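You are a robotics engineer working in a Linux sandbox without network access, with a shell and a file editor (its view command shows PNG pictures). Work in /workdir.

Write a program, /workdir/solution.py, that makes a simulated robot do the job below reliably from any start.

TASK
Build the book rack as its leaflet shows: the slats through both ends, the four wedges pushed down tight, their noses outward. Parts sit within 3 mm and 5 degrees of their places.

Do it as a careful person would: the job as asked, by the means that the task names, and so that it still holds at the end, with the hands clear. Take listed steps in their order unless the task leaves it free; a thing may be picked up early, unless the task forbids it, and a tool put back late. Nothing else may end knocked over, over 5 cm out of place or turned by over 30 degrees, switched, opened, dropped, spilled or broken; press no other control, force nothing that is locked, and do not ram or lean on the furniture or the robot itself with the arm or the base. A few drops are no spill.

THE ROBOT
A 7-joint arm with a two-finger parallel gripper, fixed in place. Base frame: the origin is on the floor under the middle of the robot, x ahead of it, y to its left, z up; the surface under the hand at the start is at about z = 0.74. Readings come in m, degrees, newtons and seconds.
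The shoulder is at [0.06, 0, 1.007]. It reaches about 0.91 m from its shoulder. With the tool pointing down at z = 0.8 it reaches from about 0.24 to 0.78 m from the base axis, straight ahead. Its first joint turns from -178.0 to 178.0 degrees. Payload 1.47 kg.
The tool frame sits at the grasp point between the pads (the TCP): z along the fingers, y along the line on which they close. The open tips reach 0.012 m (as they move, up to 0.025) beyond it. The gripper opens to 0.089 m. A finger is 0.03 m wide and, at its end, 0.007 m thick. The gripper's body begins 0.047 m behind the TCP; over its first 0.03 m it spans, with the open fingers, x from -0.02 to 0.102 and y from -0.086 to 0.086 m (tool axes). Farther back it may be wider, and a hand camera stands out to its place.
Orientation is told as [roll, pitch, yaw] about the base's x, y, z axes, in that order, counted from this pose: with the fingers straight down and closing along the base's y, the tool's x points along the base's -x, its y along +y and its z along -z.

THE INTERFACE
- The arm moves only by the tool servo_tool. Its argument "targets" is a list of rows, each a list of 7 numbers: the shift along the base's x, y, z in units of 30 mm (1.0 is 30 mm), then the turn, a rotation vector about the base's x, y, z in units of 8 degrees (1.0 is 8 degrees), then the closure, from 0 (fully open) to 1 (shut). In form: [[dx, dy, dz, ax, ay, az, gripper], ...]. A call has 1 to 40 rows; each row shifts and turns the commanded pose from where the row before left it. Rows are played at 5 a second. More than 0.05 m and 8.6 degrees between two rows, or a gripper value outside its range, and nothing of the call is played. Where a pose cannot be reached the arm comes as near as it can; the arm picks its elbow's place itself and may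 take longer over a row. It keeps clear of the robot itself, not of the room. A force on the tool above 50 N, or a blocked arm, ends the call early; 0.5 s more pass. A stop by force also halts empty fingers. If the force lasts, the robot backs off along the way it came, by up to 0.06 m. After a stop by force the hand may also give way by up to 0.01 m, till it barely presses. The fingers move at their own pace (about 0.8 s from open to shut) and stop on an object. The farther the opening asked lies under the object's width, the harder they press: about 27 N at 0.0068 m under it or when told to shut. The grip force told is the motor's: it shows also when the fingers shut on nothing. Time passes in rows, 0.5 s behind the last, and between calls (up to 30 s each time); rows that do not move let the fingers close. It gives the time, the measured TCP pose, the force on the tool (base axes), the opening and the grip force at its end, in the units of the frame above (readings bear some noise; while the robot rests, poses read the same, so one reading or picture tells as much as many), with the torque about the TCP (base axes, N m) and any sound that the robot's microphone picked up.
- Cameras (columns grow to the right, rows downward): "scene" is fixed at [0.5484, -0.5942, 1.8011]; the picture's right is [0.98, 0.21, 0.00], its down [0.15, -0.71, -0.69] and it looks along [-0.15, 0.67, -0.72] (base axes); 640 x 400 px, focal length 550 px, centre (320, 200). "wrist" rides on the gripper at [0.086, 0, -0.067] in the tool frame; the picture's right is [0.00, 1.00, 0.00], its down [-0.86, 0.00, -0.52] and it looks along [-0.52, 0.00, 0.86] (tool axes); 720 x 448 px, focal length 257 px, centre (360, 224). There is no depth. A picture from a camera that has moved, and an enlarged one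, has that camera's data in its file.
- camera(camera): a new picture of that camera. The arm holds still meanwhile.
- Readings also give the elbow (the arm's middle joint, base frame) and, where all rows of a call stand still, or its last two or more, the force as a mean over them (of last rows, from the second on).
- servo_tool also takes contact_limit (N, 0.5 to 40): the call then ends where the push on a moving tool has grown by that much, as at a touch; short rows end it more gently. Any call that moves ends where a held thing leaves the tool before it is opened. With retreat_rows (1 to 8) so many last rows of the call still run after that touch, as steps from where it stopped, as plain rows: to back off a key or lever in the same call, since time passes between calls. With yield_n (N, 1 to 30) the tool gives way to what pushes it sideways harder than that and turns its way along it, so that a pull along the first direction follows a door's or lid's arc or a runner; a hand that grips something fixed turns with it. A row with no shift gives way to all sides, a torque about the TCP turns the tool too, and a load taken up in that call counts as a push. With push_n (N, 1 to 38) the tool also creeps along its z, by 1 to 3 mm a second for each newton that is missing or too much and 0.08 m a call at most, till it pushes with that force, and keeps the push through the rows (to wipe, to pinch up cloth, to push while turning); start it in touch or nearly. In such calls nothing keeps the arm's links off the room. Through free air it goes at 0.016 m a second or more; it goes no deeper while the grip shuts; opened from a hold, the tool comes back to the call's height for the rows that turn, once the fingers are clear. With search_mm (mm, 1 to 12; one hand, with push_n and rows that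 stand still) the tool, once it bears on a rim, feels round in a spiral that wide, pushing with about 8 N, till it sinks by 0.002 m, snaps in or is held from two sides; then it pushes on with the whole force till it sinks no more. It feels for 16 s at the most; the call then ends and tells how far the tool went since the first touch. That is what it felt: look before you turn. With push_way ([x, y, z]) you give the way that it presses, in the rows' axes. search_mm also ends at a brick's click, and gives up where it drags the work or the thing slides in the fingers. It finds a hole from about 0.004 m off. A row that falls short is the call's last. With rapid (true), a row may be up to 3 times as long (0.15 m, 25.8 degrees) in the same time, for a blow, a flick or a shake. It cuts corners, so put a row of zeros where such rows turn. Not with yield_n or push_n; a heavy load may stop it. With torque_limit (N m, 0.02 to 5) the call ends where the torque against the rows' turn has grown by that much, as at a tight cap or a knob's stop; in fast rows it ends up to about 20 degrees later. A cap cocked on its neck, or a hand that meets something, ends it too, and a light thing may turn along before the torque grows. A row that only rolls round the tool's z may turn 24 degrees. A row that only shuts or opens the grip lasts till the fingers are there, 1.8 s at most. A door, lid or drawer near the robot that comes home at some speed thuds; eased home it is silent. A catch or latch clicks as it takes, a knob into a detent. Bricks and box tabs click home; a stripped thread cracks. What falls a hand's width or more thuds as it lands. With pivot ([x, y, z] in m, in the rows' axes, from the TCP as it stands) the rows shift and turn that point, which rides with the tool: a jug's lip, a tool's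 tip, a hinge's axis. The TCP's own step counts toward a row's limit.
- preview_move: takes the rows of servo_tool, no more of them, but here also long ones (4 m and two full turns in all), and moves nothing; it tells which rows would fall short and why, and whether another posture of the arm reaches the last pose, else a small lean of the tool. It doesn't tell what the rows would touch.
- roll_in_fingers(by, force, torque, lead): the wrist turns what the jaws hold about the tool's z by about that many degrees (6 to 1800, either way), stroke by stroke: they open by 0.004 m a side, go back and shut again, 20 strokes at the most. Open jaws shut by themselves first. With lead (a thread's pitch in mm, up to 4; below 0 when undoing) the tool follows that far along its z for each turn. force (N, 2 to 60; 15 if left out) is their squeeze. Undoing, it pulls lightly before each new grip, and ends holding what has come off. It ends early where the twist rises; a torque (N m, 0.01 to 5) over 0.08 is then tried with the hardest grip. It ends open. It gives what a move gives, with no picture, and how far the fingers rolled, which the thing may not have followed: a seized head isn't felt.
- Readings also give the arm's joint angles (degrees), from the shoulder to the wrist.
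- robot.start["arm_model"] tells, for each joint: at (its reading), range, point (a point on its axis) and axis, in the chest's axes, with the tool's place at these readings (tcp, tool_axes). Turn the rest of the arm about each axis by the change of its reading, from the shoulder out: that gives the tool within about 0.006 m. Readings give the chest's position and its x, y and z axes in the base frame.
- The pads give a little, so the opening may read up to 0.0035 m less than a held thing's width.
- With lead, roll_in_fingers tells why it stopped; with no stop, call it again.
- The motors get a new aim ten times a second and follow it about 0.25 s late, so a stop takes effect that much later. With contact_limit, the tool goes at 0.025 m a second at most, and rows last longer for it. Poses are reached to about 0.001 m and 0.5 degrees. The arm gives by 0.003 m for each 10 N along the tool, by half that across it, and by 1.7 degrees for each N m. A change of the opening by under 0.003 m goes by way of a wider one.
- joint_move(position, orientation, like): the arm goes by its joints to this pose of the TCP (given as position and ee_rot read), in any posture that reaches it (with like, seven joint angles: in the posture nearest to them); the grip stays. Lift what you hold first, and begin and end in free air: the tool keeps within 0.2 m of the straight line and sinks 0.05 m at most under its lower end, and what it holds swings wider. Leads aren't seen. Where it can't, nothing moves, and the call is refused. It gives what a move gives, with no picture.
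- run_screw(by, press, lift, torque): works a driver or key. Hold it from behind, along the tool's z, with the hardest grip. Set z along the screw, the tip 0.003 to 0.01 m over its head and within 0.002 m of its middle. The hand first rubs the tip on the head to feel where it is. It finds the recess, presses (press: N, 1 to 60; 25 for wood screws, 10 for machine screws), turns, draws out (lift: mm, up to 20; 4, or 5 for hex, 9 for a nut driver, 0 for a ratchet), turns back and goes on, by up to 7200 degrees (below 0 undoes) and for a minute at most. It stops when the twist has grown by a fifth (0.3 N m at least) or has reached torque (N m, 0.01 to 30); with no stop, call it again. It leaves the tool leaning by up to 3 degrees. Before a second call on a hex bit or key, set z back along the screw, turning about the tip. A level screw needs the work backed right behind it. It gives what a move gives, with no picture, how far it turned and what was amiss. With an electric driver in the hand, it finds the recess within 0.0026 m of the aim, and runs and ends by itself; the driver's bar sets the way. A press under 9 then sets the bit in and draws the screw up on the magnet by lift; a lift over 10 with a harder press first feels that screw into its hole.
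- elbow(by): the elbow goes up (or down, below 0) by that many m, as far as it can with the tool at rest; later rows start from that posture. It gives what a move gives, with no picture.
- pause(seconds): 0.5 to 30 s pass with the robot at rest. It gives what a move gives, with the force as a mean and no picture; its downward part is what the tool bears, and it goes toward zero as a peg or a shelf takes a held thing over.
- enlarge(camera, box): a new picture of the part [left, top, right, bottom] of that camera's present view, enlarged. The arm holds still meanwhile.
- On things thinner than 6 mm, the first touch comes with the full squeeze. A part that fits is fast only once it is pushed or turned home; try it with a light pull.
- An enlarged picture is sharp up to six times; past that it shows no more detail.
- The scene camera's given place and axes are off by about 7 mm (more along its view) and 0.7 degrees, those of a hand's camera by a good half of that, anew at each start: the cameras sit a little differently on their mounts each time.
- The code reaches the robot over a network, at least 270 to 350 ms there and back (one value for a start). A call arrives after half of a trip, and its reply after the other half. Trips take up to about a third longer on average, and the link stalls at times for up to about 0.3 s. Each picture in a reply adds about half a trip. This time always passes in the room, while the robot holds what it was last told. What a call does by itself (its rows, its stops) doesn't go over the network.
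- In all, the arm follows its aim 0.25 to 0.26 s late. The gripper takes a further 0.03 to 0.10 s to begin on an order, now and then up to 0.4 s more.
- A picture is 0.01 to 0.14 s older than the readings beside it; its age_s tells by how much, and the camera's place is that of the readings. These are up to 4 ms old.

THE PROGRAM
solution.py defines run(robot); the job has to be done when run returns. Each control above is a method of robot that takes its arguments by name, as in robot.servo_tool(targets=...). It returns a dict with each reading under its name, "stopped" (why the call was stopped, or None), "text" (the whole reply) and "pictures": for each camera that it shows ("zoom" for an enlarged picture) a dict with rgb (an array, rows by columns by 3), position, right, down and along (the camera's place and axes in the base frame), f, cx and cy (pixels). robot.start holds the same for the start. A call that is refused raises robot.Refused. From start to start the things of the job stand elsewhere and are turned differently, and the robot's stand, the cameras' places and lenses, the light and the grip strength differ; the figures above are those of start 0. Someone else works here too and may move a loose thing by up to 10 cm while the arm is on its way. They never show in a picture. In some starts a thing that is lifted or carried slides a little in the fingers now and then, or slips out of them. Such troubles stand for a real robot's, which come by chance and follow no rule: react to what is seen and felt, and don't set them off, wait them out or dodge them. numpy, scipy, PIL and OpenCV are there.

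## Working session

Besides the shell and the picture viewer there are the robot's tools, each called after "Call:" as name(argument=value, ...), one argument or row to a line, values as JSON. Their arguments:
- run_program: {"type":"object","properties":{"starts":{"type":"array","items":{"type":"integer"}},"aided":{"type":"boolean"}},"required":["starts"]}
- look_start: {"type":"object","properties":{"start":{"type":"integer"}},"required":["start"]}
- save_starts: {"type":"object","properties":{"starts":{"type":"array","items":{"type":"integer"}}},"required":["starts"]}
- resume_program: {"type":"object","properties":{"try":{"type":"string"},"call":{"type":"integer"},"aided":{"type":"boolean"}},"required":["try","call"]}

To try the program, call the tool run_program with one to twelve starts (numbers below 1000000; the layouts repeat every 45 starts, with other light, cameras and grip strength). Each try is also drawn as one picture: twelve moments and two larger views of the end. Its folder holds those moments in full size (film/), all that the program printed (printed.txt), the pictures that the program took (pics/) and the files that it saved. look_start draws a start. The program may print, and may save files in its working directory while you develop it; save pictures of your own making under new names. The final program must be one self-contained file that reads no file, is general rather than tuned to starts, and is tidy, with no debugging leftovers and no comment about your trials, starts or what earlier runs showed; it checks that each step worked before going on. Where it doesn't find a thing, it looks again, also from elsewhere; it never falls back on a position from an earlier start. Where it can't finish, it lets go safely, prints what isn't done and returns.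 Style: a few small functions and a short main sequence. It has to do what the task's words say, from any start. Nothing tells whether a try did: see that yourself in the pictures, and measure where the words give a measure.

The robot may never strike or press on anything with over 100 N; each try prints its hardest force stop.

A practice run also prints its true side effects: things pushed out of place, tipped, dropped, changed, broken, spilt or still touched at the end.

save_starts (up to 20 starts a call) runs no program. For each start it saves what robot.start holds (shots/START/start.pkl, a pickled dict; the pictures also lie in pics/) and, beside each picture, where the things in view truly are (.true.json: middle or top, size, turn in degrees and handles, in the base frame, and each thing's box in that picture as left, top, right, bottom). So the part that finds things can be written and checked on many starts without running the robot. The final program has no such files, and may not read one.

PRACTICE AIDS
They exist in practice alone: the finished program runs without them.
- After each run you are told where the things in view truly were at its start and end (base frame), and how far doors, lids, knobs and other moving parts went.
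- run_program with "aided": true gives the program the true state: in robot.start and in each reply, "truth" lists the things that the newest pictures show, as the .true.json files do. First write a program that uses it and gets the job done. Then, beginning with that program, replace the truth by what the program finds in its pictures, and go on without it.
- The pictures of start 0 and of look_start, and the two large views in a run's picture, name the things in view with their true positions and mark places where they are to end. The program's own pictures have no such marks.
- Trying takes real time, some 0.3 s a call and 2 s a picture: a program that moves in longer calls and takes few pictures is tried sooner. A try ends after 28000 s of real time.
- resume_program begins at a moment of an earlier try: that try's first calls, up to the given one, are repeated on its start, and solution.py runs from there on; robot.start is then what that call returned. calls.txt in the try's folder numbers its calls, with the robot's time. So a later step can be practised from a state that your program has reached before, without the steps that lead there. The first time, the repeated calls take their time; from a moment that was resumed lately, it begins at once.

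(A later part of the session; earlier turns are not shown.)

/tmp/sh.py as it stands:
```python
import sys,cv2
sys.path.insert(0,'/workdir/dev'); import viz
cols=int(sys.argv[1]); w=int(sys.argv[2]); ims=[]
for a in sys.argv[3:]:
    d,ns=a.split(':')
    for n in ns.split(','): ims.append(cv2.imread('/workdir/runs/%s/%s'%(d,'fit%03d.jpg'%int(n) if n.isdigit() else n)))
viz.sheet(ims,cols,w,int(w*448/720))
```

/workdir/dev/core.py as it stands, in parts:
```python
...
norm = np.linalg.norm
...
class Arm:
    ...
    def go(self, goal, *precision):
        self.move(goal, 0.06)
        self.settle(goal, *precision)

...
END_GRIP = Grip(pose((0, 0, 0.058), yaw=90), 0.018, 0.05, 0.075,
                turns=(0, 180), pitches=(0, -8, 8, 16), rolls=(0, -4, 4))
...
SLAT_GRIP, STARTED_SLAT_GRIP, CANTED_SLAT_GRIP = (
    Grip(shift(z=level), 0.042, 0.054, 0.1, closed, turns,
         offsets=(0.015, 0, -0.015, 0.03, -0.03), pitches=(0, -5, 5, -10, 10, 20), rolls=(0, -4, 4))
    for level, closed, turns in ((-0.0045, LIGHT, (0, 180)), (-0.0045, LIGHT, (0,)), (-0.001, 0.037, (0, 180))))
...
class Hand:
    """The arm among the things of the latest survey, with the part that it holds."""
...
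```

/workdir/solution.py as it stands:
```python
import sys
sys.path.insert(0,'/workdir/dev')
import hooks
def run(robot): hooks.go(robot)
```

Call:
run_program(
  starts=[69,72,114,117,183,185,190,74],
)

```text
start 69: the program ran to its end; ended at 1105 s after 536 calls; force stops 0; side effects: none; picture: runs/063_start69/film.png
truly, at the start (base frame, m): rack end middle [0.457, 0.557, 0.802], turned -104.0 degrees; rack end middle [0.692, 0.29, 0.811], turned 158.0 degrees; slat middle [0.223, 0.673, 0.767], turned 47.0 degrees; slat middle [0.285, 0.616, 0.767], turned 47.0 degrees; wedge middle [0.691, 0.069, 0.782], turned -39.0 degrees; wedge middle [0.725, 0.112, 0.782], turned -39.0 degrees; wedge middle [0.759, 0.155, 0.782], turned -39.0 degrees; wedge middle [0.794, 0.198, 0.782], turned -39.0 degrees; wedge board middle [0.701, 0.189, 0.759], turned -39.0 degrees
truly, at the end (base frame, m): rack end middle [0.479, 0.293, 0.802], turned -75.0 degrees; rack end middle [0.435, 0.465, 0.802], turned -75.0 degrees; slat middle [0.425, 0.371, 0.785], turned 105.0 degrees; slat middle [0.489, 0.387, 0.785], turned 105.0 degrees; wedge middle [0.517, 0.281, 0.793], turned -75.0 degrees; wedge middle [0.452, 0.264, 0.793], turned -75.0 degrees; wedge middle [0.397, 0.477, 0.793], turned 105.0 degrees; wedge middle [0.461, 0.494, 0.793], turned 105.0 degrees; wedge board middle [0.699, 0.187, 0.759], turned -39.0 degrees; slat board middle [0.254, 0.645, 0.75], turned -43.0 degrees; book rack leaflet middle [0.76, 0.66, 0.873], turned -35.0 degrees
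the first end: an end is not where it was
the fourth wedge: it slipped out of the fingers
The rack is built.

start 72: the program ran to its end; ended at 856 s after 432 calls; force stops 0; side effects: none; picture: runs/063_start72/film.png
truly, at the start (base frame, m): rack end middle [0.226, 0.471, 0.802], turned -129.0 degrees; rack end middle [0.408, 0.349, 0.807], turned -15.0 degrees; slat middle [0.024, 0.68, 0.767], turned 47.0 degrees; slat middle [0.385, 0.574, 0.746], turned -59.0 degrees; wedge middle [0.496, 0.16, 0.782], turned -50.0 degrees; wedge middle [0.538, 0.196, 0.782], turned -50.0 degrees; wedge middle [0.58, 0.231, 0.782], turned -50.0 degrees; wedge middle [0.622, 0.267, 0.782], turned -50.0 degrees
truly, at the end (base frame, m): rack end middle [0.356, 0.355, 0.802], turned -52.0 degrees; rack end middle [0.246, 0.495, 0.802], turned 128.0 degrees; slat middle [0.275, 0.405, 0.785], turned 128.0 degrees; slat middle [0.327, 0.445, 0.785], turned -52.0 degrees; wedge middle [0.395, 0.358, 0.793], turned -52.0 degrees; wedge middle [0.343, 0.318, 0.793], turned -52.0 degrees; wedge middle [0.207, 0.491, 0.793], turned 128.0 degrees; wedge middle [0.259, 0.532, 0.793], turned 128.0 degrees; wedge board middle [0.527, 0.275, 0.759], turned -50.0 degrees; book rack leaflet middle [0.544, 0.732, 0.873], turned -47.0 degrees; slat board middle [0.03, 0.66, 0.75], turned -37.0 degrees
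The rack is built.

start 114: the program ran to its end; ended at 1012 s after 520 calls; force stops 0; side effects: none; picture: runs/063_start114/film.png
truly, at the start (base frame, m): rack end middle [0.457, 0.557, 0.802], turned -104.0 degrees; rack end middle [0.692, 0.29, 0.811], turned 158.0 degrees; slat middle [0.223, 0.673, 0.767], turned 47.0 degrees; slat middle [0.285, 0.616, 0.767], turned 47.0 degrees; wedge middle [0.691, 0.069, 0.782], turned -39.0 degrees; wedge middle [0.725, 0.112, 0.782], turned -39.0 degrees; wedge middle [0.759, 0.155, 0.782], turned -39.0 degrees; wedge middle [0.794, 0.198, 0.782], turned -39.0 degrees; wedge board middle [0.701, 0.189, 0.759], turned -39.0 degrees
truly, at the end (base frame, m): rack end middle [0.302, 0.455, 0.802], turned -37.0 degrees; rack end middle [0.444, 0.348, 0.802], turned 143.0 degrees; slat middle [0.393, 0.428, 0.785], turned -37.0 degrees; slat middle [0.353, 0.375, 0.785], turned -37.0 degrees; wedge middle [0.265, 0.441, 0.793], turned 143.0 degrees; wedge middle [0.304, 0.494, 0.793], turned 143.0 degrees; wedge middle [0.481, 0.361, 0.793], turned -37.0 degrees; wedge middle [0.441, 0.309, 0.793], turned -37.0 degrees; slat board middle [0.254, 0.645, 0.75], turned -43.0 degrees
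the second slat: it slipped out of the fingers
The rack is built.

start 117: the program ran to its end; ended at 926 s after 444 calls; force stops 0; side effects: none; picture: runs/063_start117/film.png
truly, at the start (base frame, m): rack end middle [0.226, 0.471, 0.802], turned -129.0 degrees; rack end middle [0.408, 0.349, 0.807], turned -15.0 degrees; slat middle [0.024, 0.68, 0.767], turned 47.0 degrees; slat middle [0.385, 0.574, 0.746], turned -59.0 degrees; wedge middle [0.496, 0.16, 0.782], turned -50.0 degrees; wedge middle [0.538, 0.196, 0.782], turned -50.0 degrees; wedge middle [0.58, 0.231, 0.782], turned -50.0 degrees; wedge middle [0.622, 0.267, 0.782], turned -50.0 degrees; slat board middle [0.055, 0.652, 0.75], turned -43.0 degrees
truly, at the end (base frame, m): rack end middle [0.365, 0.363, 0.802], turned -53.0 degrees; rack end middle [0.257, 0.504, 0.802], turned 127.0 degrees; slat middle [0.285, 0.414, 0.785], turned 127.0 degrees; slat middle [0.338, 0.454, 0.785], turned -53.0 degrees; wedge middle [0.405, 0.366, 0.793], turned -53.0 degrees; wedge middle [0.352, 0.326, 0.793], turned -53.0 degrees; wedge middle [0.218, 0.501, 0.793], turned 127.0 degrees; wedge middle [0.271, 0.541, 0.793], turned 127.0 degrees; wedge board middle [0.529, 0.278, 0.759], turned -49.0 degrees; book rack leaflet middle [0.544, 0.732, 0.873], turned -47.0 degrees; slat board middle [0.055, 0.652, 0.75], turned -43.0 degrees
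The rack is built.

start 183: the program ran to its end; ended at 1396 s after 675 calls; force stops 0; side effects: none; picture: runs/063_start183/film.png
truly, at the start (base frame, m): rack end middle [0.384, 0.406, 0.802], turned -109.0 degrees; rack end middle [0.647, 0.273, 0.807], turned 176.0 degrees; slat middle [0.237, 0.629, 0.767], turned 47.0 degrees; slat middle [0.299, 0.572, 0.767], turned 47.0 degrees; wedge middle [0.643, 0.042, 0.782], turned -49.0 degrees; wedge middle [0.684, 0.078, 0.782], turned -49.0 degrees; wedge middle [0.726, 0.114, 0.782], turned -49.0 degrees; wedge middle [0.767, 0.15, 0.782], turned -49.0 degrees; slat board middle [0.268, 0.601, 0.75], turned -43.0 degrees; duster middle [0.026, 0.732, 0.758], its own corners [[0.026, 0.819, 0.741], [0.138, 0.764, 0.753], [-0.02, 0.6, 0.741], [-0.079, 0.778, 0.741]], 34% lying open
truly, at the end (base frame, m): rack end middle [0.459, 0.276, 0.802], turned -91.0 degrees; rack end middle [0.462, 0.454, 0.802], turned -91.0 degrees; slat middle [0.427, 0.366, 0.785], turned 89.0 degrees; slat middle [0.493, 0.364, 0.785], turned 89.0 degrees; wedge middle [0.491, 0.254, 0.793], turned -91.0 degrees; wedge middle [0.426, 0.255, 0.793], turned -91.0 degrees; wedge middle [0.43, 0.476, 0.793], turned 89.0 degrees; wedge middle [0.495, 0.475, 0.793], turned 89.0 degrees; slat board middle [0.268, 0.601, 0.75], turned -43.0 degrees; wedge board middle [0.69, 0.139, 0.759], turned -52.0 degrees; book rack leaflet middle [0.64, 0.713, 0.873], turned -54.0 degrees
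the first wedge: it slipped out of the fingers
the third wedge: a slat is not where it was
the third wedge: the wedge sticks in the holder
The rack is built.

start 185: the program ran to its end; ended at 927 s after 462 calls; force stops 0; side effects: none; picture: runs/063_start185/film.png
truly, at the start (base frame, m): rack end middle [0.332, 0.45, 0.802], turned -64.0 degrees; rack end middle [0.426, 0.254, 0.802], turned -95.0 degrees; slat middle [0.179, 0.6, 0.767], turned 45.0 degrees; slat middle [0.239, 0.541, 0.767], turned 45.0 degrees; wedge middle [0.64, 0.057, 0.782], turned -50.0 degrees; wedge middle [0.682, 0.092, 0.782], turned -50.0 degrees; wedge middle [0.724, 0.127, 0.782], turned -50.0 degrees; wedge middle [0.766, 0.163, 0.782], turned -50.0 degrees
truly, at the end (base frame, m): rack end middle [0.395, 0.506, 0.802], turned -33.0 degrees; rack end middle [0.543, 0.407, 0.802], turned -33.0 degrees; slat middle [0.488, 0.484, 0.785], turned -33.0 degrees; slat middle [0.451, 0.429, 0.785], turned -33.0 degrees; wedge middle [0.359, 0.49, 0.793], turned 147.0 degrees; wedge middle [0.395, 0.545, 0.793], turned 147.0 degrees; wedge middle [0.58, 0.423, 0.793], turned -33.0 degrees; wedge middle [0.543, 0.368, 0.793], turned -33.0 degrees; book rack leaflet middle [0.659, 0.667, 0.873], turned -50.0 degrees; slat board middle [0.209, 0.57, 0.75], turned -45.0 degrees
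The rack is built.

start 190: the program ran to its end; ended at 957 s after 473 calls; force stops 0; side effects: none; picture: runs/063_start190/film.png
truly, at the start (base frame, m): rack end middle [0.386, 0.392, 0.802], turned -146.0 degrees; rack end middle [0.525, 0.254, 0.807], turned -69.0 degrees; slat middle [0.201, 0.665, 0.767], turned 64.0 degrees; slat middle [0.276, 0.627, 0.767], turned 64.0 degrees; wedge middle [0.619, 0.175, 0.782], turned -48.0 degrees; wedge middle [0.659, 0.213, 0.782], turned -48.0 degrees; wedge middle [0.7, 0.25, 0.782], turned -48.0 degrees; wedge middle [0.74, 0.287, 0.782], turned -48.0 degrees
truly, at the end (base frame, m): rack end middle [0.315, 0.424, 0.802], turned -170.0 degrees; rack end middle [0.49, 0.454, 0.802], turned 10.0 degrees; slat middle [0.397, 0.471, 0.785], turned 10.0 degrees; slat middle [0.408, 0.406, 0.785], turned 10.0 degrees; wedge middle [0.299, 0.388, 0.793], turned -170.0 degrees; wedge middle [0.288, 0.453, 0.793], turned -170.0 degrees; wedge middle [0.506, 0.489, 0.793], turned 10.0 degrees; wedge middle [0.516, 0.425, 0.793], turned 10.0 degrees; slat board middle [0.239, 0.646, 0.75], turned -26.0 degrees; wedge board middle [0.646, 0.293, 0.759], turned -48.0 degrees; book rack leaflet middle [0.642, 0.734, 0.873], turned -40.0 degrees
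finding the parts: an end is not where it was
The rack is built.

start 74: the program ran to its end; ended at 1096 s after 564 calls; force stops 0; side effects: none; picture: runs/063_start74/film.png
truly, at the start (base frame, m): rack end middle [0.423, 0.285, 0.802], turned 151.0 degrees; rack end middle [0.644, 0.242, 0.811], turned -72.0 degrees; slat middle [0.269, 0.58, 0.767], turned 63.0 degrees; slat middle [0.344, 0.542, 0.767], turned 63.0 degrees; wedge middle [0.633, 0.052, 0.782], turned -45.0 degrees; wedge middle [0.672, 0.091, 0.782], turned -45.0 degrees; wedge middle [0.711, 0.13, 0.782], turned -45.0 degrees; wedge middle [0.749, 0.169, 0.782], turned -45.0 degrees; slat board middle [0.306, 0.561, 0.75], turned -27.0 degrees
truly, at the end (base frame, m): rack end middle [0.412, 0.225, 0.802], turned 62.0 degrees; rack end middle [0.496, 0.382, 0.802], turned -118.0 degrees; slat middle [0.425, 0.319, 0.785], turned 62.0 degrees; slat middle [0.483, 0.288, 0.785], turned 62.0 degrees; wedge middle [0.431, 0.19, 0.793], turned -118.0 degrees; wedge middle [0.373, 0.222, 0.793], turned -118.0 degrees; wedge middle [0.477, 0.416, 0.793], turned 62.0 degrees; wedge middle [0.535, 0.385, 0.793], turned 62.0 degrees; wedge board middle [0.654, 0.169, 0.759], turned -45.0 degrees; slat board middle [0.306, 0.561, 0.75], turned -27.0 degrees; book rack leaflet middle [0.711, 0.586, 0.873], turned -48.0 degrees
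the first slat: it slipped out of the fingers
the first slat: the slat does not go into its mortise
the first slat: it slipped out of the fingers
The rack is built.
```

```bash
cd /workdir/runs; cp /workdir/dev/core.py /tmp/core_063.py; grep -h drawn 063_start*/log.txt | awk '{print $NF}' | tr -d ']' | sort -n | tr '\n' ' '; echo; grep -n -B28 -A6 "PRINT the third wedge: a slat" 063_start183/log.txt | cut -c1-200; echo ......; grep -n -B14 -A8 "PRINT the third wedge: the wedge sticks" 063_start183/log.txt | cut -c1-200
```

```text
-0.59 -0.49 -0.32 -0.29 -0.29 -0.28 -0.28 -0.28 -0.23 -0.22 -0.2 -0.2 -0.18 -0.17 -0.17 -0.16 -0.15 -0.15 -0.15 -0.13 -0.11 -0.05 -0.04 -0.03 0.02 0.02 0.02 0.02 0.03 0.03 0.05 0.08 0.09 0.09 0.1 0.14 0.14 0.16 0.17 0.2 0.29 0.3 
274-   fit 95 an end 0.69 off [ 0.2 1.1 0.1 0. 0.1 -0.1] pose [462. 454. 740.8 0. 0.1 -91.1]
275-   fit 96 a wedge 0.16 off [ 0.2 0.6 -1.3 0. 0. 0.2] pose [428.5 463.8 824.3 -0. -0.1 89.1]
276-   fit 97 a wedge 0.15 off [-0.1 0.6 1.3 -0.2 -0.1 0.4] pose [428.5 463.5 836.9 -0.2 -0.1 89.3]
277-   fit 98 a wedge 0.12 off [-0. -0.3 1. -0.2 0.1 -0.1] pose [429.4 463.5 846.6 -0.2 0. 88.8]
278- > pick a wedge [716.4 123.3 815.3 -0. -0.7 -49.4] c389
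279-   route z 918..918..918 goal [ 731.4 105.9 873.6 -229.4 0.7 0. ] turn -138 bend 0
280-   fit 99 a wedge 0.66 off [-0.5 -0.2 -0.4 -0.1 0. 0. ] pose [716. 123.6 814.9 -0.1 -0.7 -49.3]
281-  > draw_wedge c397
282-   drawn [0.46, 0.43, 0.14]
283-   held: width 0.012 grip 27.8 [-23. 0. -2. 180. 0. -0.]
284- > insert_wedge 1 -1 c398
285-  > carry [429.6 493.4 895.8 -0. -0.1 88.9] c398
286-   route z 858..926..894 goal [430.1 516.4 893.8 -91.1 0.1 0. ] turn 138 bend 165
287-   fit 100 a wedge 0.37 off [-0.1 -0.5 0.7 -0.4 -0.1 0.1] pose [431.8 494.2 894.9 -0.5 -0.3 88.8]
288-   fit 101 a wedge 0.29 off [-0.5 -0.4 0.4 -0.3 1.1 0.1] pose [431.6 493.9 894.7 -0.4 0.9 88.8]
289-   fit 102 a wedge 0.12 off [ 6.1 -0.1 -9.1 -0.1 5.1 0. ] pose [431.5 500.5 885.2 -0.2 4.9 88.7]
290-   fit 103 a wedge 0.35 off [-0.8 -0.6 0.4 -0.4 1.5 0.1] pose [431.8 491.9 892. -0.5 -4.7 88.8]
291-   fit 104 a wedge 0.26 off [-0.5 -0.1 0.3 -0.1 1.1 0. ] pose [431.4 495.8 896.9 -0.2 6.9 88.7]
292-   fit 105 a wedge 0.10 off [ 3.1 -0. -7.7 0. -0.7 0. ] pose [431.5 497.5 886.6 -0.1 -0.9 88.7]
293-   fit 106 a wedge 0.10 off [ 3.3 -0. -9.7 -0. -1.4 -0. ] pose [431.5 497.7 876.6 -0.1 -1.6 88.7]
294-   fit 107 a wedge 0.11 off [ 0.5 -0. -3. -0. -0.1 -0. ] pose [431.4 494.9 875.2 -0.1 -0.3 88.7]
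295-   fit 108 a wedge 0.30 off [-3.4 -0.5 1.8 -0.4 3.7 0.1] pose [431.8 491. 872. -0.5 3.5 88.8]
296-   fit 109 a wedge 0.39 off [-0.9 0.9 -0.2 -1.6 -1.5 -1. ] pose [430.4 493.5 894. -1.7 -1.8 87.8]
297-   fit 110 a wedge 0.34 off [ 4.4 -0.4 -8.2 -1.9 0.5 1.5] pose [431.9 498.8 878.1 -2.1 0.3 90.2]
298-   fit 111 a wedge 0.31 off [ 0.5 -0.4 -3.2 -1.7 -0.4 0.8] pose [431.7 494.8 875. -1.8 -0.6 89.5]
299-   fit 112 a wedge 0.34 off [ 3.8 -0.8 -5.9 -7.1 -3.5 -0.7] pose [432.2 498.1 864.4 -7.2 -3.8 88.2]
300-   fit 113 an end 0.67 off [ 0.1 -0. 0.1 -0. 0.1 0.1] pose [462. 453.9 740.8 0. 0.1 -91. ]
301-   fit 114 a slat 0.30 off [ 0.5 -0.2 0.1 0. 0. 0.1] pose [427.6 365.8 785.7 -0. -0.1 89.1]
302:PRINT the third wedge: a slat is not where it was
303-> let_go a slat is not where it was c405
304- > stow [716. 123.6 814.9 -0.1 -0.7 -49.3] c405
305-  > carry [715.8 123.9 847.9 -0.1 -0.7 -49.3] c405
306-   route z 894..925..858 goal [ 731. 105.5 845.8 -228.3 -0.8 -1.5] turn -137 bend 165
307-   fit 115 a wedge 0.35 off [ 0.1 0.2 0.6 0.2 -0.3 -0.1] pose [717.6 122.6 860.2 0.2 -1.1 -49.7]
308-   fit 116 a wedge 0.32 off [ 1.1 0.3 -3.6 0.1 -0.7 -0.1] pose [718.3 121.8 855.9 0.1 -1.4 -49.7]
......
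363-   fit 134 a wedge 0.70 off [ 1.7 -0.3 -1.7 -0.1 -0.6 0. ] pose [655. 24.4 859.5 -0.1 -0.4 127.1]
364-   fit 135 a wedge 0.64 off [ 4.2 -0.3 -1.2 -0.1 2.1 0. ] pose [653.5 26.3 859.9 -0.1 2.3 127.1]
365-   fit 136 a wedge 0.43 off [-0.2 -0. -1.4 0. 0.3 0. ] pose [655.3 23.6 860.2 0. 6.5 127.1]
366-   fit 137 a wedge 0.60 off [-1.8 -0.1 0.7 -0.1 3.3 0. ] pose [657.7 20.5 861.1 -0.1 -2.5 127.1]
367-    > feed [653.5 24.5 848.3 0. 0. 127.4] c480
368-   c482 t1002 servo 6 {'cont': 3} at [656.1 22.7 845. ] [0.4, -30.1, 126.9] F [0.6, -0.5, 0.2]  w 0.012 stopped in row 5: TOUCH 
369-   c483 t1004 servo 7 {'push': 2} at [654.6 21.9 843.8] [0.3, -30.2, 126.9] F [0.5, 0.9, -1.1]  w 0.012  
370-   c484 t1006 servo 4 {'cont': 3} at [654.5 21.6 835.9] [0.4, -30.2, 126.9] F [-0.3, 0.2, 0.0]  w 0.012  
371-   c485 t1007 servo 4 {'cont': 3} at [654. 22.1 826.2] [0.4, -30.1, 126.9] F [1.3, -0.8, 0.4]  w 0.012  
372- > pick a wedge [654.2 23.7 815.3 0. 0. 127.4] c487
373-   route z 923..923..918 goal [640.2 41.9 873.3 -52.6 -0. 0. ] turn 181 bend 0
374-   fit 138 a wedge 0.67 off [ 1. 2. -0.2 -0.3 0. -0.2] pose [651.9 23.3 815.1 -0.3 0. 127.3]
375-  > draw_wedge c495
376-   c497 t1035 servo 9 {'cont': 8} at [638. 41.1 814.5] [0.9, 0.1, -53.0] F [-0.6, 0.0, 3.1]  w 0.012  
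377:PRINT the third wedge: the wedge sticks in the holder
378-> let_go the wedge sticks in the holder c499
379-> look_around 2 c501
380-   survey end 0.46 end 0.45 holder 0.56 board 0.60 | t1072
381-   ends [458.1 277.1 740.9 0. 0. 89. ] [461.3 454.1 741. 0. 0. -91.1] slats wedges 2
382-> fit_wedge 1 -1 c518
383-   route z 1090..1090..918 goal [428.9 486.7 885. -91.1 -0. 0. ] turn 44 bend 0
384-   fit 139 an end 0.68 off [ 0.2 0.6 0. 0.1 -0. -0.1] pose [462. 453.9 741. 0.1 -0. -91.1]
385-   fit 140 a wedge 0.15 off [ 0.2 1.1 -1.3 0.1 0. 0.4] pose [428. 463.8 824.5 0. 0. 89.2]
```

```bash
cd /workdir/runs; for r in 063_start185 063_start69; do echo $r; grep -A34 "> restand" $r/log.txt | cut -c1-170 | head -40; done
```

```text
063_start185
 > restand [758.6 172.6 815.6 0. -0.7 -50.1] c353
   route z 918..933..933 goal [ 712. 116.1 932.6 -169.9 10.  0. ] turn 43 bend 0
   fit 102 the wedges' holder 0.51 off [-0.5 -0.7 0.3 0. -0. 0.1] pose [699.1 114. 780.8 0. -0.3 -50. ]
  > pick a wedge [758.6 172.6 815.6 0. -0.7 -50.1] c355
   route z 933..933..922 goal [ 761. 169.7 877.4 -230.1 20.7 0. ] turn -60 bend 98
   fit 103 a wedge 0.75 off [-1.1 -1.3 0. -0. -0. 0.1] pose [756.8 172.6 815.6 -0. -0.7 -50.1]
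   > draw_wedge c362
   drawn [-0.12, 0.15, 0.02]
   held: width 0.0121 grip 27.9 [ -4.2 0. 0.4 180. -20. -0. ]
  > stow [632.2 65.5 815.8 0. 0. -50. ] c363
   > carry [632.2 65.5 848.8 0. 0. -50. ] c363
   route z 863..863..863 goal [ 634.6 62.6 850.7 -230. 20.  0. ] turn 0 bend 90
   fit 104 a wedge 0.58 off [ 0.3 0.1 -0.4 0.2 0.4 0.1] pose [632. 65.8 858.8 0.3 0.5 -49.9]
   fit 105 a wedge 0.60 off [-0.5 0.1 -1.6 0.2 0.1 0.1] pose [631.5 66.3 857.7 0.3 0.2 -49.9]
   fit 106 a wedge 0.58 off [ 6.8 -0. 9.7 0. 0.5 0.1] pose [636. 60.7 868.9 0.2 0.6 -49.9]
   fit 107 a wedge 0.61 off [ 0.7 0.1 -0.7 0.2 6. 0.1] pose [631.4 66.3 857.6 0.3 0.2 -49.9]
   fit 108 a wedge 0.52 off [-1.1 -0. -1.7 0. 0. 0.1] pose [631.8 65.8 858.6 0.2 6.1 -49.9]
   > feed [632.2 65.5 848.8 0. 0. -50. ] c367
   c369 t738 servo 6 {'cont': 3} at [634.9 62.6 847.9] [-0.1, 19.8, 129.9] F [-0.8, 0.4, 0.5]  w 0.0121 stopped in row 4: TOUCH 
   c370 t740 servo 6 {'push': 2} at [633.4 61. 846.5] [-0.2, 19.7, 129.9] F [0.4, 1.1, 0.2]  w 0.0121  
   c371 t741 servo 4 {'cont': 3} at [633.1 61.2 839.2] [-0.1, 19.8, 129.9] F [-1.2, 0.7, -0.8]  w 0.0121  
   c372 t743 servo 4 {'cont': 3} at [633.7 61.3 829. ] [-0.1, 19.6, 129.9] F [-1.0, 0.9, 0.8]  w 0.0121  
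 > pick a wedge [631.5 66.2 815.8 0. 0. -50. ] c374
   route z 922..922..918 goal [ 646.3 48.6 873.8 -230. -0.  0. ] turn 0 bend 0
   fit 109 a wedge 0.59 off [-0.4 -0.8 -0.2 -0.1 0. 0.7] pose [630.6 66.1 815.6 -0.1 0. -49.3]
  > draw_wedge c383
   drawn [0.52, -0.22, 0.03]
   held: width 0.012 grip 28.0 [-23. 0. -2. 180. 0. -0.]
 > insert_wedge 1 1 c384
  > carry [560.6 360.1 896.6 -0. 0.1 -32.7] c384
   route z 859..895..895 goal [ 579.9 347.6 894.6 -212.7 -0.1 0. ] turn 17 bend 40
   fit 110 a wedge 0.79 off [-1.2 0. -1.2 -0. -1.7 0. ] pose [560.6 361.7 895.2 -0.2 -1.9 -32.6]
   fit 111 a wedge 0.79 off [-1.4 0. -1.4 0. -1.9 0. ] pose [560.4 361.8 895. -0.2 -2. -32.6]
   fit 112 a wedge 0.80 off [-1.5 0. -1.4 0. -1.9 0. ] pose [560.3 361.8 895. -0.2 -2. -32.6]
   fit 113 a wedge 0.80 off [0.3 0. 1.1 0. 4.1 0. ] pose [560.4 361.8 895. -0.2 -2. -32.6]
063_start69
 > restand [749.1 163.2 814.8 0. -0.7 -39. ] c320
   route z 918..932..932 goal [ 749.5 139.8 931.8 -168.5 10.  0. ] turn -93 bend 127
   fit 85 the wedges' holder 0.55 off [ 0.5 -0.4 0.4 0. -0.1 0. ] pose [737.6 136.6 780.1 0.1 -0.3 -38.9]
  > pick a wedge [749.1 163.2 814.8 0. -0.7 -39. ] c322
   route z 932..932..922 goal [ 753.3 148.9 876.8 -128.7 20.  0.7] turn 40 bend 90
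   fit 86 a wedge 0.64 off [-0.7 -0.2 -0.1 -0.2 -0.1 -1.1] pose [748.5 163.5 814.7 -0.2 -0.8 -40. ]
   > draw_wedge c329
   drawn [0.29, 0.07, -0.2]
   held: width 0.0245 grip 28.0 [ 7.4 -12.3 4.7 160. 0. 90. ]
  > stow [681.3 76.1 815.1 0. 0. -38.9] c330
   > carry [681.3 76.1 848.1 0. 0. -38.9] c330
   route z 862..863..862 goal [ 685.5 61.7 850.1 -128.9 20.  0. ] turn 1 bend 90
   fit 87 a wedge 0.75 off [ 0.3 -0.2 -0.5 0. -0.3 0. ] pose [681.3 77.4 858.9 -0.1 -0.5 -38.9]
   fit 88 a wedge 0.79 off [ 0. -1.1 -3.8 0.3 -0.2 -0. ] pose [680.6 76.8 855.6 0.1 -0.5 -39. ]
   fit 89 a wedge 0.81 off [-0.1 -0.9 -6.6 -0.6 -0.2 0. ] pose [680.7 77. 852.8 -0.7 -0.5 -38.9]
   fit 90 a wedge 0.74 off [ 0.3 -1.8 -0.8 -3.2 -0.2 -0. ] pose [679.6 75.3 858.7 2.6 -0.5 -39. ]
   fit 91 a wedge 0.80 off [ 0. -1.1 -5.5 5.1 -0.1 -0. ] pose [681.1 77.4 853.7 -1. -0.4 -39. ]
   > feed [681.3 76.1 848.1 0. 0. -38.9] c334
   c337 t678 servo 6 {'cont': 3} at [684.6 62.8 845.5] [0.0, 19.8, -129.0] F [0.8, 0.2, 0.4]  w 0.0245 stopped in row 5: TOUCH 
   c338 t681 servo 6 {'push': 2} at [686.8 63.6 845.5] [0.0, 19.7, -129.0] F [-0.2, -1.1, 2.7]  w 0.0245  
   c339 t682 servo 3 {'cont': 3} at [686.5 63.7 845.5] [0.0, 19.8, -129.0] F [0.1, -0.2, 0.9]  w 0.0245 stopped in row 3: TOUCH 
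   c340 t684 servo 7 {'push': 2} at [685.5 62.4 845.2] [0.0, 20.0, -129.0] F [1.0, 0.5, 1.5]  w 0.0245  
   c341 t686 servo 3 {'cont': 3} at [684.3 61.6 844. ] [-0.1, 20.0, -129.0] F [0.4, -0.3, 0.5]  w 0.0245 stopped in row 3: TOUCH 
   c342 t688 servo 6 {'cont': 3} at [684.1 62.1 832.5] [-0.1, 19.7, -129.0] F [-0.8, -0.7, -0.8]  w 0.0245  
 > pick a wedge [680.5 76.7 815.1 0. 0. -38.9] c344
   route z 922..922..918 goal [ 698.4 62.3 873.2 -218.9 0.  0. ] turn -90 bend 0
   fit 92 a wedge 0.63 off [-0.8 0.2 -0.4 -0.2 -0. -0.5] pose [680. 77.4 814.7 -0.2 -0. -39.5]
  > draw_wedge c352
   drawn [-0.28, 0.2, -0.28]
   held: width 0.0118 grip 27.8 [-23. 0. -2. 180. 0. -0.]
 > insert_wedge 1 -1 c353
  > carry [393. 495.3 895.5 0. -0.1 104.5] c353
   route z 858..922..894 goal [387.2 517.6 893.6 -75.5 0.1 -0. ] turn 144 bend 165
   fit 93 a wedge 0.78 off [-1. -0.1 -1. -0.1 -0.4 0. ] pose [394. 495.3 894.9 -0.3 0.1 104.1]
   fit 94 a wedge 0.78 off [-1.3 -0.1 -1.2 -0.1 -0.5 0. ] pose [394. 495. 894.7 -0.3 -0. 104.1]
--
 > restand [784.1 207. 814.6 0. -0.7 -39. ] c391
   route z 918..932..932 goal [ 749.9 140.9 931.7 -168.5 10.  0. ] turn -93 bend 127
   fit 110 the wedges' holder 0.57 off [ 0.6 -0.4 0.4 0. -0.1 -0. ] pose [738.2 137.6 780. 0. -0.2 -39. ]
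  > pick a wedge [784.1 207. 814.6 0. -0.7 -39. ] c393
```

```bash
cd /workdir/runs; rm -f /tmp/m.png; python3 /tmp/sh.py 3 560 063_start183:100,113,114,115,138,139; grep -n "PRINT" 063_start74/log.txt; awk '/> fit_slat/{c++} c>=1' 063_start74/log.txt | head -120 | cut -c1-170 | grep -v "route\|^   ft" | head -90
```

```text
57:PRINT the first slat: it slipped out of the fingers
81:PRINT the first slat: the slat does not go into its mortise
114:PRINT the first slat: it slipped out of the fingers
401:PRINT The rack is built.
> fit_slat -1 c66
 > stand_first_end c66
 > pick a slat [ 343.6 542.9 767.5 -0.3 0. -116.5] c66
  > free [ 343.6 542.9 767.5 -0.3 0. -116.5] c66
   fit 19 a slat 0.76 off [ 0.2 0.3 0.8 -0. 0.4 -0. ] pose [ 343.9 542.6 768.2 -0.3 0.4 -116.5]
   opening 40.3 -> 42.1 F 3.4
   held: width 0.0421 grip 3.4 [ 15. 0. 19.2 180. 0. 180. ]
 > carry [ 531.9 407.4 845.7 0. -8. -102.7] c75
   c77 t167 servo 14 {} at [504.9 408.5 856.9] [-0.1, -6.3, -105.6] F [1.5, -1.8, 0.9]  w 0.0403 stopped in row 11: the held thing left the tool 
PRINT the first slat: it slipped out of the fingers
> let_go it slipped out of the fingers c77
> look_around 1 c79
   survey end 0.58 end 0.59 holder 0.50 slat 0.64 slat 0.69 slat 0.64 slat 0.65 slat 0.65 slat 0.69 slat 0.69 slat 0.69 board 0.60 | t193
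   ends [432. 251.6 740.4 0. 0. 77.2] [644.2 242.2 749.4 0. 0. -72.2] slats [268.5 580.3 767.4 -0.6 0.1 63.5] [418.1 488.9 746.9 0.6 -0.1 69.5] wedges 4
> fit_slat -1 c92
 > stand_first_end c92
 > pick a slat [ 418.1 488.9 746.9 -0.6 0.1 -110.5] c92
  > free [ 418.1 488.9 746.9 -0.6 0.1 -110.5] c92
   fit 20 a slat 0.76 off [-0.2 0.7 1. -0.2 0.7 -0.1] pose [ 418.8 488.8 747.9 -0.9 0.7 -110.7]
   opening 40.3 -> 42.2 F 4.2
   held: width 0.0422 grip 4.2 [ 15. 0. 19.2 180. 0. 180. ]
 > carry [ 532. 407.3 845.4 0. -8. -102.8] c99
   fit 21 a slat 0.66 off [ 0.3 -0.1 -2.2 0. -0.2 -0. ] pose [ 532.7 406.9 844.5 0. -8.4 -102.9]
   fit 22 an end 0.69 off [-0.6 -0. 0.1 0. -0. 0.1] pose [431.9 251.1 740.5 0. -0. 77.3]
   fit 23 a slat 0.67 off [-0.1 0. 0.2 0. -0.1 0. ] pose [ 501.2 404.1 786. -0.3 -0.2 -103. ]
   base [-0.2 0.1 -0.8 -2.2 0.5 1. ] w 0.0422 3.8 slat [-60.5 1.9 2.1 0. 1. -0.7]
 > push_slat -1 0.06 c107
   fit 24 a slat 0.69 off [-0.1 0. -0.4 0.1 -0.6 -0. ] pose [ 492.2 358.1 786.7 0.1 0.4 -103.4]
   bare 44.0
PRINT the first slat: the slat does not go into its mortise
> let_go the slat does not go into its mortise c111
 > put [ 418.8 488.8 747.9 0.  0. -110.7] c111
  > carry [ 418.8 488.8 747.9 0.  0. -110.7] c111
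   fit 25 a slat 0.76 off [ 0. -0.1 -2.1 -0. -0.7 0. ] pose [ 420.3 489. 769.7 -0. -0.9 -110.7]
   c117 t247 servo 4 {'cont': 3} at [413.6 474.6 769.3] [-0.3, 1.6, -110.7] F [0.1, -0.6, 0.3]  w 0.0422 stopped in row 4: TOUCH 
> look_around 2 c121
   survey end 0.55 end 0.58 holder 0.49 slat 0.64 slat 0.67 slat 0.64 slat 0.64 slat 0.64 slat 0.67 slat 0.67 slat 0.67 board 0.58 | t281
   ends [428.7 239.2 740.6 0. 0. 70.7] [644.3 242.6 749.2 0. 0. -72.2] slats [268.6 580.4 767.7 -0.4 0.1 63.6] [418.5 489.5 747.1 0.3 -0.2 69.4] wedges 4
> fit_slat -1 c138
 > stand_first_end c138
  > free [ 268.6 580.4 767.7 0.4 -0.1 -116.4] c138
  > free [ 418.5 489.5 747.1 -0.3 0.2 -110.6] c138
  > pick an end [428.7 239.2 740.6 0. 0. 70.7] c138
   fit 26 an end 0.59 off [-0.3 -0.3 -0.1 0. -0.1 0.2] pose [428.9 238.8 740.5 0. -0.1 70.9]
   held: width 0.0179 grip 27.5 [ 0. -0. 83. 180. 0. -90.]
  > put [420. 236. 740. 0. 0. 62.] c145
   > carry [420. 236. 740. 0. 0. 62.] c145
   fit 27 an end 0.52 off [ 0.2 0.9 -0.4 0.3 0. 0.1] pose [420.5 236.4 763.7 0.3 0. 62.2]
   c150 t317 servo 4 {'cont': 3} at [420.6 236.1 823.7] [0.0, 0.0, 152.1] F [-1.0, 0.2, -1.7]  w 0.0179 stopped in row 4: TOUCH 
   fit 28 an end 0.58 off [ 0.3 -0.2 -0.1 -0.3 -0.1 0. ] pose [420.2 236.8 740.2 -0. -0. 62.2]
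 > pick a slat [ 418.5 489.5 747.1 -0.3 0.2 -110.6] c154
  > free [ 418.5 489.5 747.1 -0.3 0.2 -110.6] c154
   fit 29 a slat 0.76 off [ 0.2 0.8 0.9 -0.1 0.5 -0.1] pose [ 419.1 489. 747.9 -0.4 0.7 -110.7]
   opening 40.3 -> 42.0 F 4.1
   held: width 0.042 grip 4.1 [ 15. 0. 19.2 180. 0. 180. ]
 > carry [ 557.1 361.2 845.4 0. -8. -117.8] c161
   c163 t342 servo 13 {} at [414.6 474.8 791.3] [-0.2, 0.2, -110.6] F [-0.5, 0.3, 1.0]  w 0.0403 stopped in row 2: the held thing left the tool 
PRINT the first slat: it slipped out of the fingers
> let_go it slipped out of the fingers c163
> look_around 3 c165
   survey end 0.55 end 0.56 holder 0.48 slat 0.69 slat 0.63 slat 0.69 slat 0.69 slat 0.68 slat 0.63 slat 0.63 slat 0.63 board 0.60 | t373
   ends [419.9 236.9 740.7 0. 0. 62. ] [644.1 242.5 749.5 0. 0. -72.1] slats [417.5 488.7 747.3 0.3 -0.1 70.7] [268.8 580.6 767.7 -0.9 0.2 63.5] wedges 4
> fit_slat -1 c182
 > stand_first_end c182
 > pick a slat [ 417.5 488.7 747.3 -0.3 0.1 -109.3] c182
  > free [ 417.5 488.7 747.3 -0.3 0.1 -109.3] c182
   fit 30 a slat 0.76 off [ 0.1 0.8 1. -0. 0.6 -0.2] pose [ 418.2 488.3 748.3 -0.4 0.7 -109.4]
   opening 40.3 -> 42.0 F 3.9
   held: width 0.042 grip 3.9 [ 15. 0. 19.2 180. 0. 180. ]
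 > carry [ 557.2 361. 845.7 0. -8. -118. ] c189
   fit 31 a slat 0.68 off [ 0.7 -0.1 -2.8 0. -0.1 0.1] pose [ 556.6 359.9 843.1 -0.4 -7.9 -117.7]
   fit 32 an end 0.71 off [-0.7 -0.3 0.1 0. -0. 0.3] pose [419.8 236.2 740.8 0. -0. 62.3]
   fit 33 a slat 0.70 off [ 0. 0. 0.3 0. -0.2 0. ] pose [ 525.5 365.6 786.4 -0.1 -0.1 -117.5]
   base [ 0.6 0.2 -1.2 1.4 -0.4 -1. ] w 0.042 3.7 slat [-60.5 0.6 0.9 -0. 0.5 -0.3]
 > push_slat -1 0.06 c201
   fit 34 a slat 0.65 off [-0. -0. -0.6 -0. -1.2 -0. ] pose [ 504.1 325.1 785.6 -0.5 -0.3 -118.4]
   bare 32.5
   fit 35 a slat 0.61 off [-0. 0. -0. 0. -0.1 -0.1] pose [ 498.1 313.9 785.2 -0.5 -0.5 -118.5]
   bare 19.8
   fit 36 a slat 0.55 off [ 0. -0. -0.2 -0. -0.4 0. ] pose [ 486.5 293.7 786.2 -0.2 0.1 -118.5]
   bare 0.5
   fit 37 an end 0.70 off [ 0.7 -0.3 0.1 0. -0. -1.2] pose [415.3 231.6 740.9 0. -0. 60.2]
   fit 38 a slat 0.71 off [-0.4 -0.1 -0.9 0.1 -1.7 -0.1] pose [ 486.3 293.8 785.1 -0.1 -1.5 -118.6]
> look_around 0 c217
   survey end 0.50 end 0.57 holder 0.49 slat 0.64 board 0.61 | t458
   ends [414.9 231.8 740.5 0. 0. 60. ] [644.1 242.4 749.7 0. 0. -72.2] slats [268.6 580.3 767.7 -0.7 0.1 63.5] wedges 4
> fit_slat 1 c230
 > pick a slat [ 268.6 580.3 767.7 0.7 -0.1 -116.5] c230
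  > free [ 268.6 580.3 767.7 0.7 -0.1 -116.5] c230
   fit 39 a slat 0.76 off [ 0.2 0.4 0. -0.3 0.4 -0. ] pose [ 268.9 580. 767.7 0.3 0.2 -116.5]
```

View /tmp/m.png

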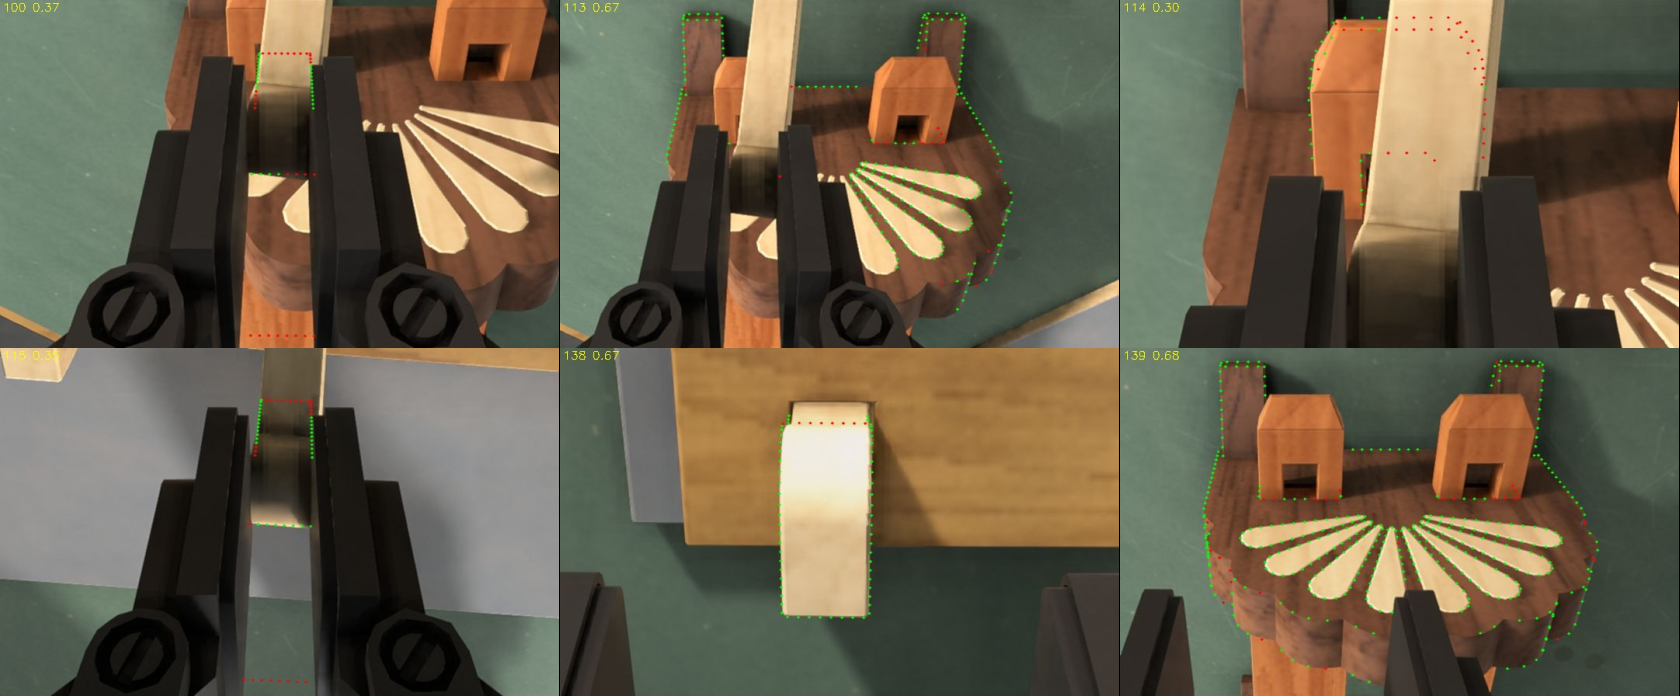

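```bash
cd /workdir/dev; cat > stub_lean.py <<'EOF'
import sys,copy
sys.path.insert(0,'/workdir/dev')
import hooks
from core import *
first=[]
_cg=Hand.choose_grip
def cg(j,frame,grip,goals):
    if not first: first.extend(f[:3,3].copy() for f in j.ends+j.slats)
    if grip in (END_GRIP,SLAT_GRIP) and min(norm(p-frame[:3,3]) for p in first)<.01 and not any(frame is e for e in j.ends[:1] if j.fitted):
        g=copy.copy(grip); g.variants=[v for v in grip.variants if v[2]>10]
        r=_cg(j,frame,g,goals)
        if r[0]<100: return r
    return _cg(j,frame,grip,goals)
Hand.choose_grip=cg
def run(robot): hooks.go(robot)
EOF
cp stub_lean.py ../solution.py
```

```text
(no output)
```

Call:
run_program(
  starts=[65,66,70,186],
)

```text
start 65: the program ran to its end; ended at 1046 s after 484 calls; force stops 0; side effects: none; picture: runs/064_start65/film.png
truly, at the start (base frame, m): rack end middle [0.353, 0.61, 0.802], turned -65.0 degrees; rack end middle [0.312, 0.378, 0.802], turned 144.0 degrees; slat middle [0.145, 0.72, 0.767], turned 47.0 degrees; slat middle [0.206, 0.663, 0.767], turned 47.0 degrees; wedge middle [0.576, 0.148, 0.782], turned -53.0 degrees; wedge middle [0.62, 0.18, 0.782], turned -53.0 degrees; wedge middle [0.665, 0.213, 0.782], turned -53.0 degrees; wedge middle [0.709, 0.246, 0.782], turned -53.0 degrees; wedge board middle [0.616, 0.261, 0.759], turned -53.0 degrees
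truly, at the end (base frame, m): rack end middle [0.459, 0.445, 0.802], turned 11.0 degrees; rack end middle [0.285, 0.41, 0.802], turned -169.0 degrees; slat middle [0.365, 0.459, 0.785], turned -169.0 degrees; slat middle [0.379, 0.395, 0.785], turned 11.0 degrees; wedge middle [0.27, 0.373, 0.793], turned -169.0 degrees; wedge middle [0.257, 0.438, 0.793], turned -169.0 degrees; wedge middle [0.473, 0.482, 0.793], turned 11.0 degrees; wedge middle [0.487, 0.417, 0.793], turned 11.0 degrees; wedge board middle [0.615, 0.263, 0.759], turned -53.0 degrees; slat board middle [0.175, 0.691, 0.75], turned -43.0 degrees; book rack leaflet middle [0.619, 0.738, 0.873], turned -48.0 degrees
the second wedge: it slipped out of the fingers
The rack is built.

start 66: the program ran to its end; ended at 999 s after 515 calls; force stops 0; side effects: none; picture: runs/064_start66/film.png
truly, at the start (base frame, m): rack end middle [0.382, 0.426, 0.802], turned -44.0 degrees; rack end middle [0.591, 0.365, 0.807], turned -125.0 degrees; slat middle [0.237, 0.637, 0.767], turned 25.0 degrees; slat middle [0.272, 0.561, 0.767], turned 25.0 degrees; wedge middle [0.621, 0.097, 0.782], turned -42.0 degrees; wedge middle [0.658, 0.137, 0.782], turned -42.0 degrees; wedge middle [0.695, 0.178, 0.782], turned -42.0 degrees; wedge middle [0.732, 0.219, 0.782], turned -42.0 degrees
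truly, at the end (base frame, m): rack end middle [0.271, 0.41, 0.802], turned -44.0 degrees; rack end middle [0.399, 0.286, 0.802], turned -44.0 degrees; slat middle [0.358, 0.372, 0.785], turned -44.0 degrees; slat middle [0.312, 0.324, 0.785], turned -44.0 degrees; wedge middle [0.233, 0.401, 0.793], turned 136.0 degrees; wedge middle [0.278, 0.448, 0.793], turned 136.0 degrees; wedge middle [0.437, 0.295, 0.793], turned -44.0 degrees; wedge middle [0.392, 0.248, 0.793], turned -44.0 degrees; slat board middle [0.255, 0.599, 0.75], turned -65.0 degrees; wedge board middle [0.637, 0.215, 0.759], turned -43.0 degrees
the second end: an end is not where it was
The rack is built.

start 70: the program ran to its end; ended at 922 s after 454 calls; force stops 0; side effects: none; picture: runs/064_start70/film.png
truly, at the start (base frame, m): rack end middle [0.465, 0.519, 0.802], turned 113.0 degrees; rack end middle [0.252, 0.446, 0.802], turned -16.0 degrees; slat middle [0.104, 0.755, 0.767], turned 45.0 degrees; slat middle [0.18, 0.622, 0.751], turned 45.0 degrees; wedge middle [0.532, 0.161, 0.782], turned -39.0 degrees; wedge middle [0.567, 0.204, 0.782], turned -39.0 degrees; wedge middle [0.601, 0.247, 0.782], turned -39.0 degrees; wedge middle [0.635, 0.29, 0.782], turned -39.0 degrees; wedge board middle [0.542, 0.281, 0.759], turned -39.0 degrees
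truly, at the end (base frame, m): rack end middle [0.309, 0.365, 0.802], turned 138.0 degrees; rack end middle [0.178, 0.485, 0.802], turned -42.0 degrees; slat middle [0.265, 0.449, 0.785], turned -42.0 degrees; slat middle [0.221, 0.401, 0.785], turned 138.0 degrees; wedge middle [0.139, 0.475, 0.793], turned 138.0 degrees; wedge middle [0.184, 0.524, 0.793], turned 138.0 degrees; wedge middle [0.346, 0.375, 0.793], turned -42.0 degrees; wedge middle [0.302, 0.326, 0.793], turned -42.0 degrees; slat board middle [0.133, 0.725, 0.75], turned -45.0 degrees; wedge board middle [0.542, 0.281, 0.759], turned -39.0 degrees
The rack is built.

start 186: the program ran to its end; ended at 960 s after 475 calls; force stops 0; side effects: none; picture: runs/064_start186/film.png
truly, at the start (base frame, m): rack end middle [0.188, 0.514, 0.802], turned 100.0 degrees; rack end middle [0.34, 0.422, 0.802], turned 123.0 degrees; slat middle [0.077, 0.749, 0.767], turned 46.0 degrees; slat middle [0.286, 0.688, 0.752], turned 127.0 degrees; wedge middle [0.523, 0.2, 0.782], turned -57.0 degrees; wedge middle [0.569, 0.23, 0.782], turned -57.0 degrees; wedge middle [0.615, 0.26, 0.782], turned -57.0 degrees; wedge middle [0.661, 0.29, 0.782], turned -57.0 degrees; slat board middle [0.107, 0.72, 0.75], turned -44.0 degrees
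truly, at the end (base frame, m): rack end middle [0.447, 0.449, 0.802], turned 32.0 degrees; rack end middle [0.297, 0.354, 0.802], turned -148.0 degrees; slat middle [0.354, 0.429, 0.785], turned 32.0 degrees; slat middle [0.39, 0.373, 0.785], turned 32.0 degrees; wedge middle [0.297, 0.314, 0.793], turned -148.0 degrees; wedge middle [0.261, 0.37, 0.793], turned -148.0 degrees; wedge middle [0.448, 0.488, 0.793], turned 32.0 degrees; wedge middle [0.483, 0.432, 0.793], turned 32.0 degrees; wedge board middle [0.569, 0.312, 0.759], turned -57.0 degrees
The rack is built.
```

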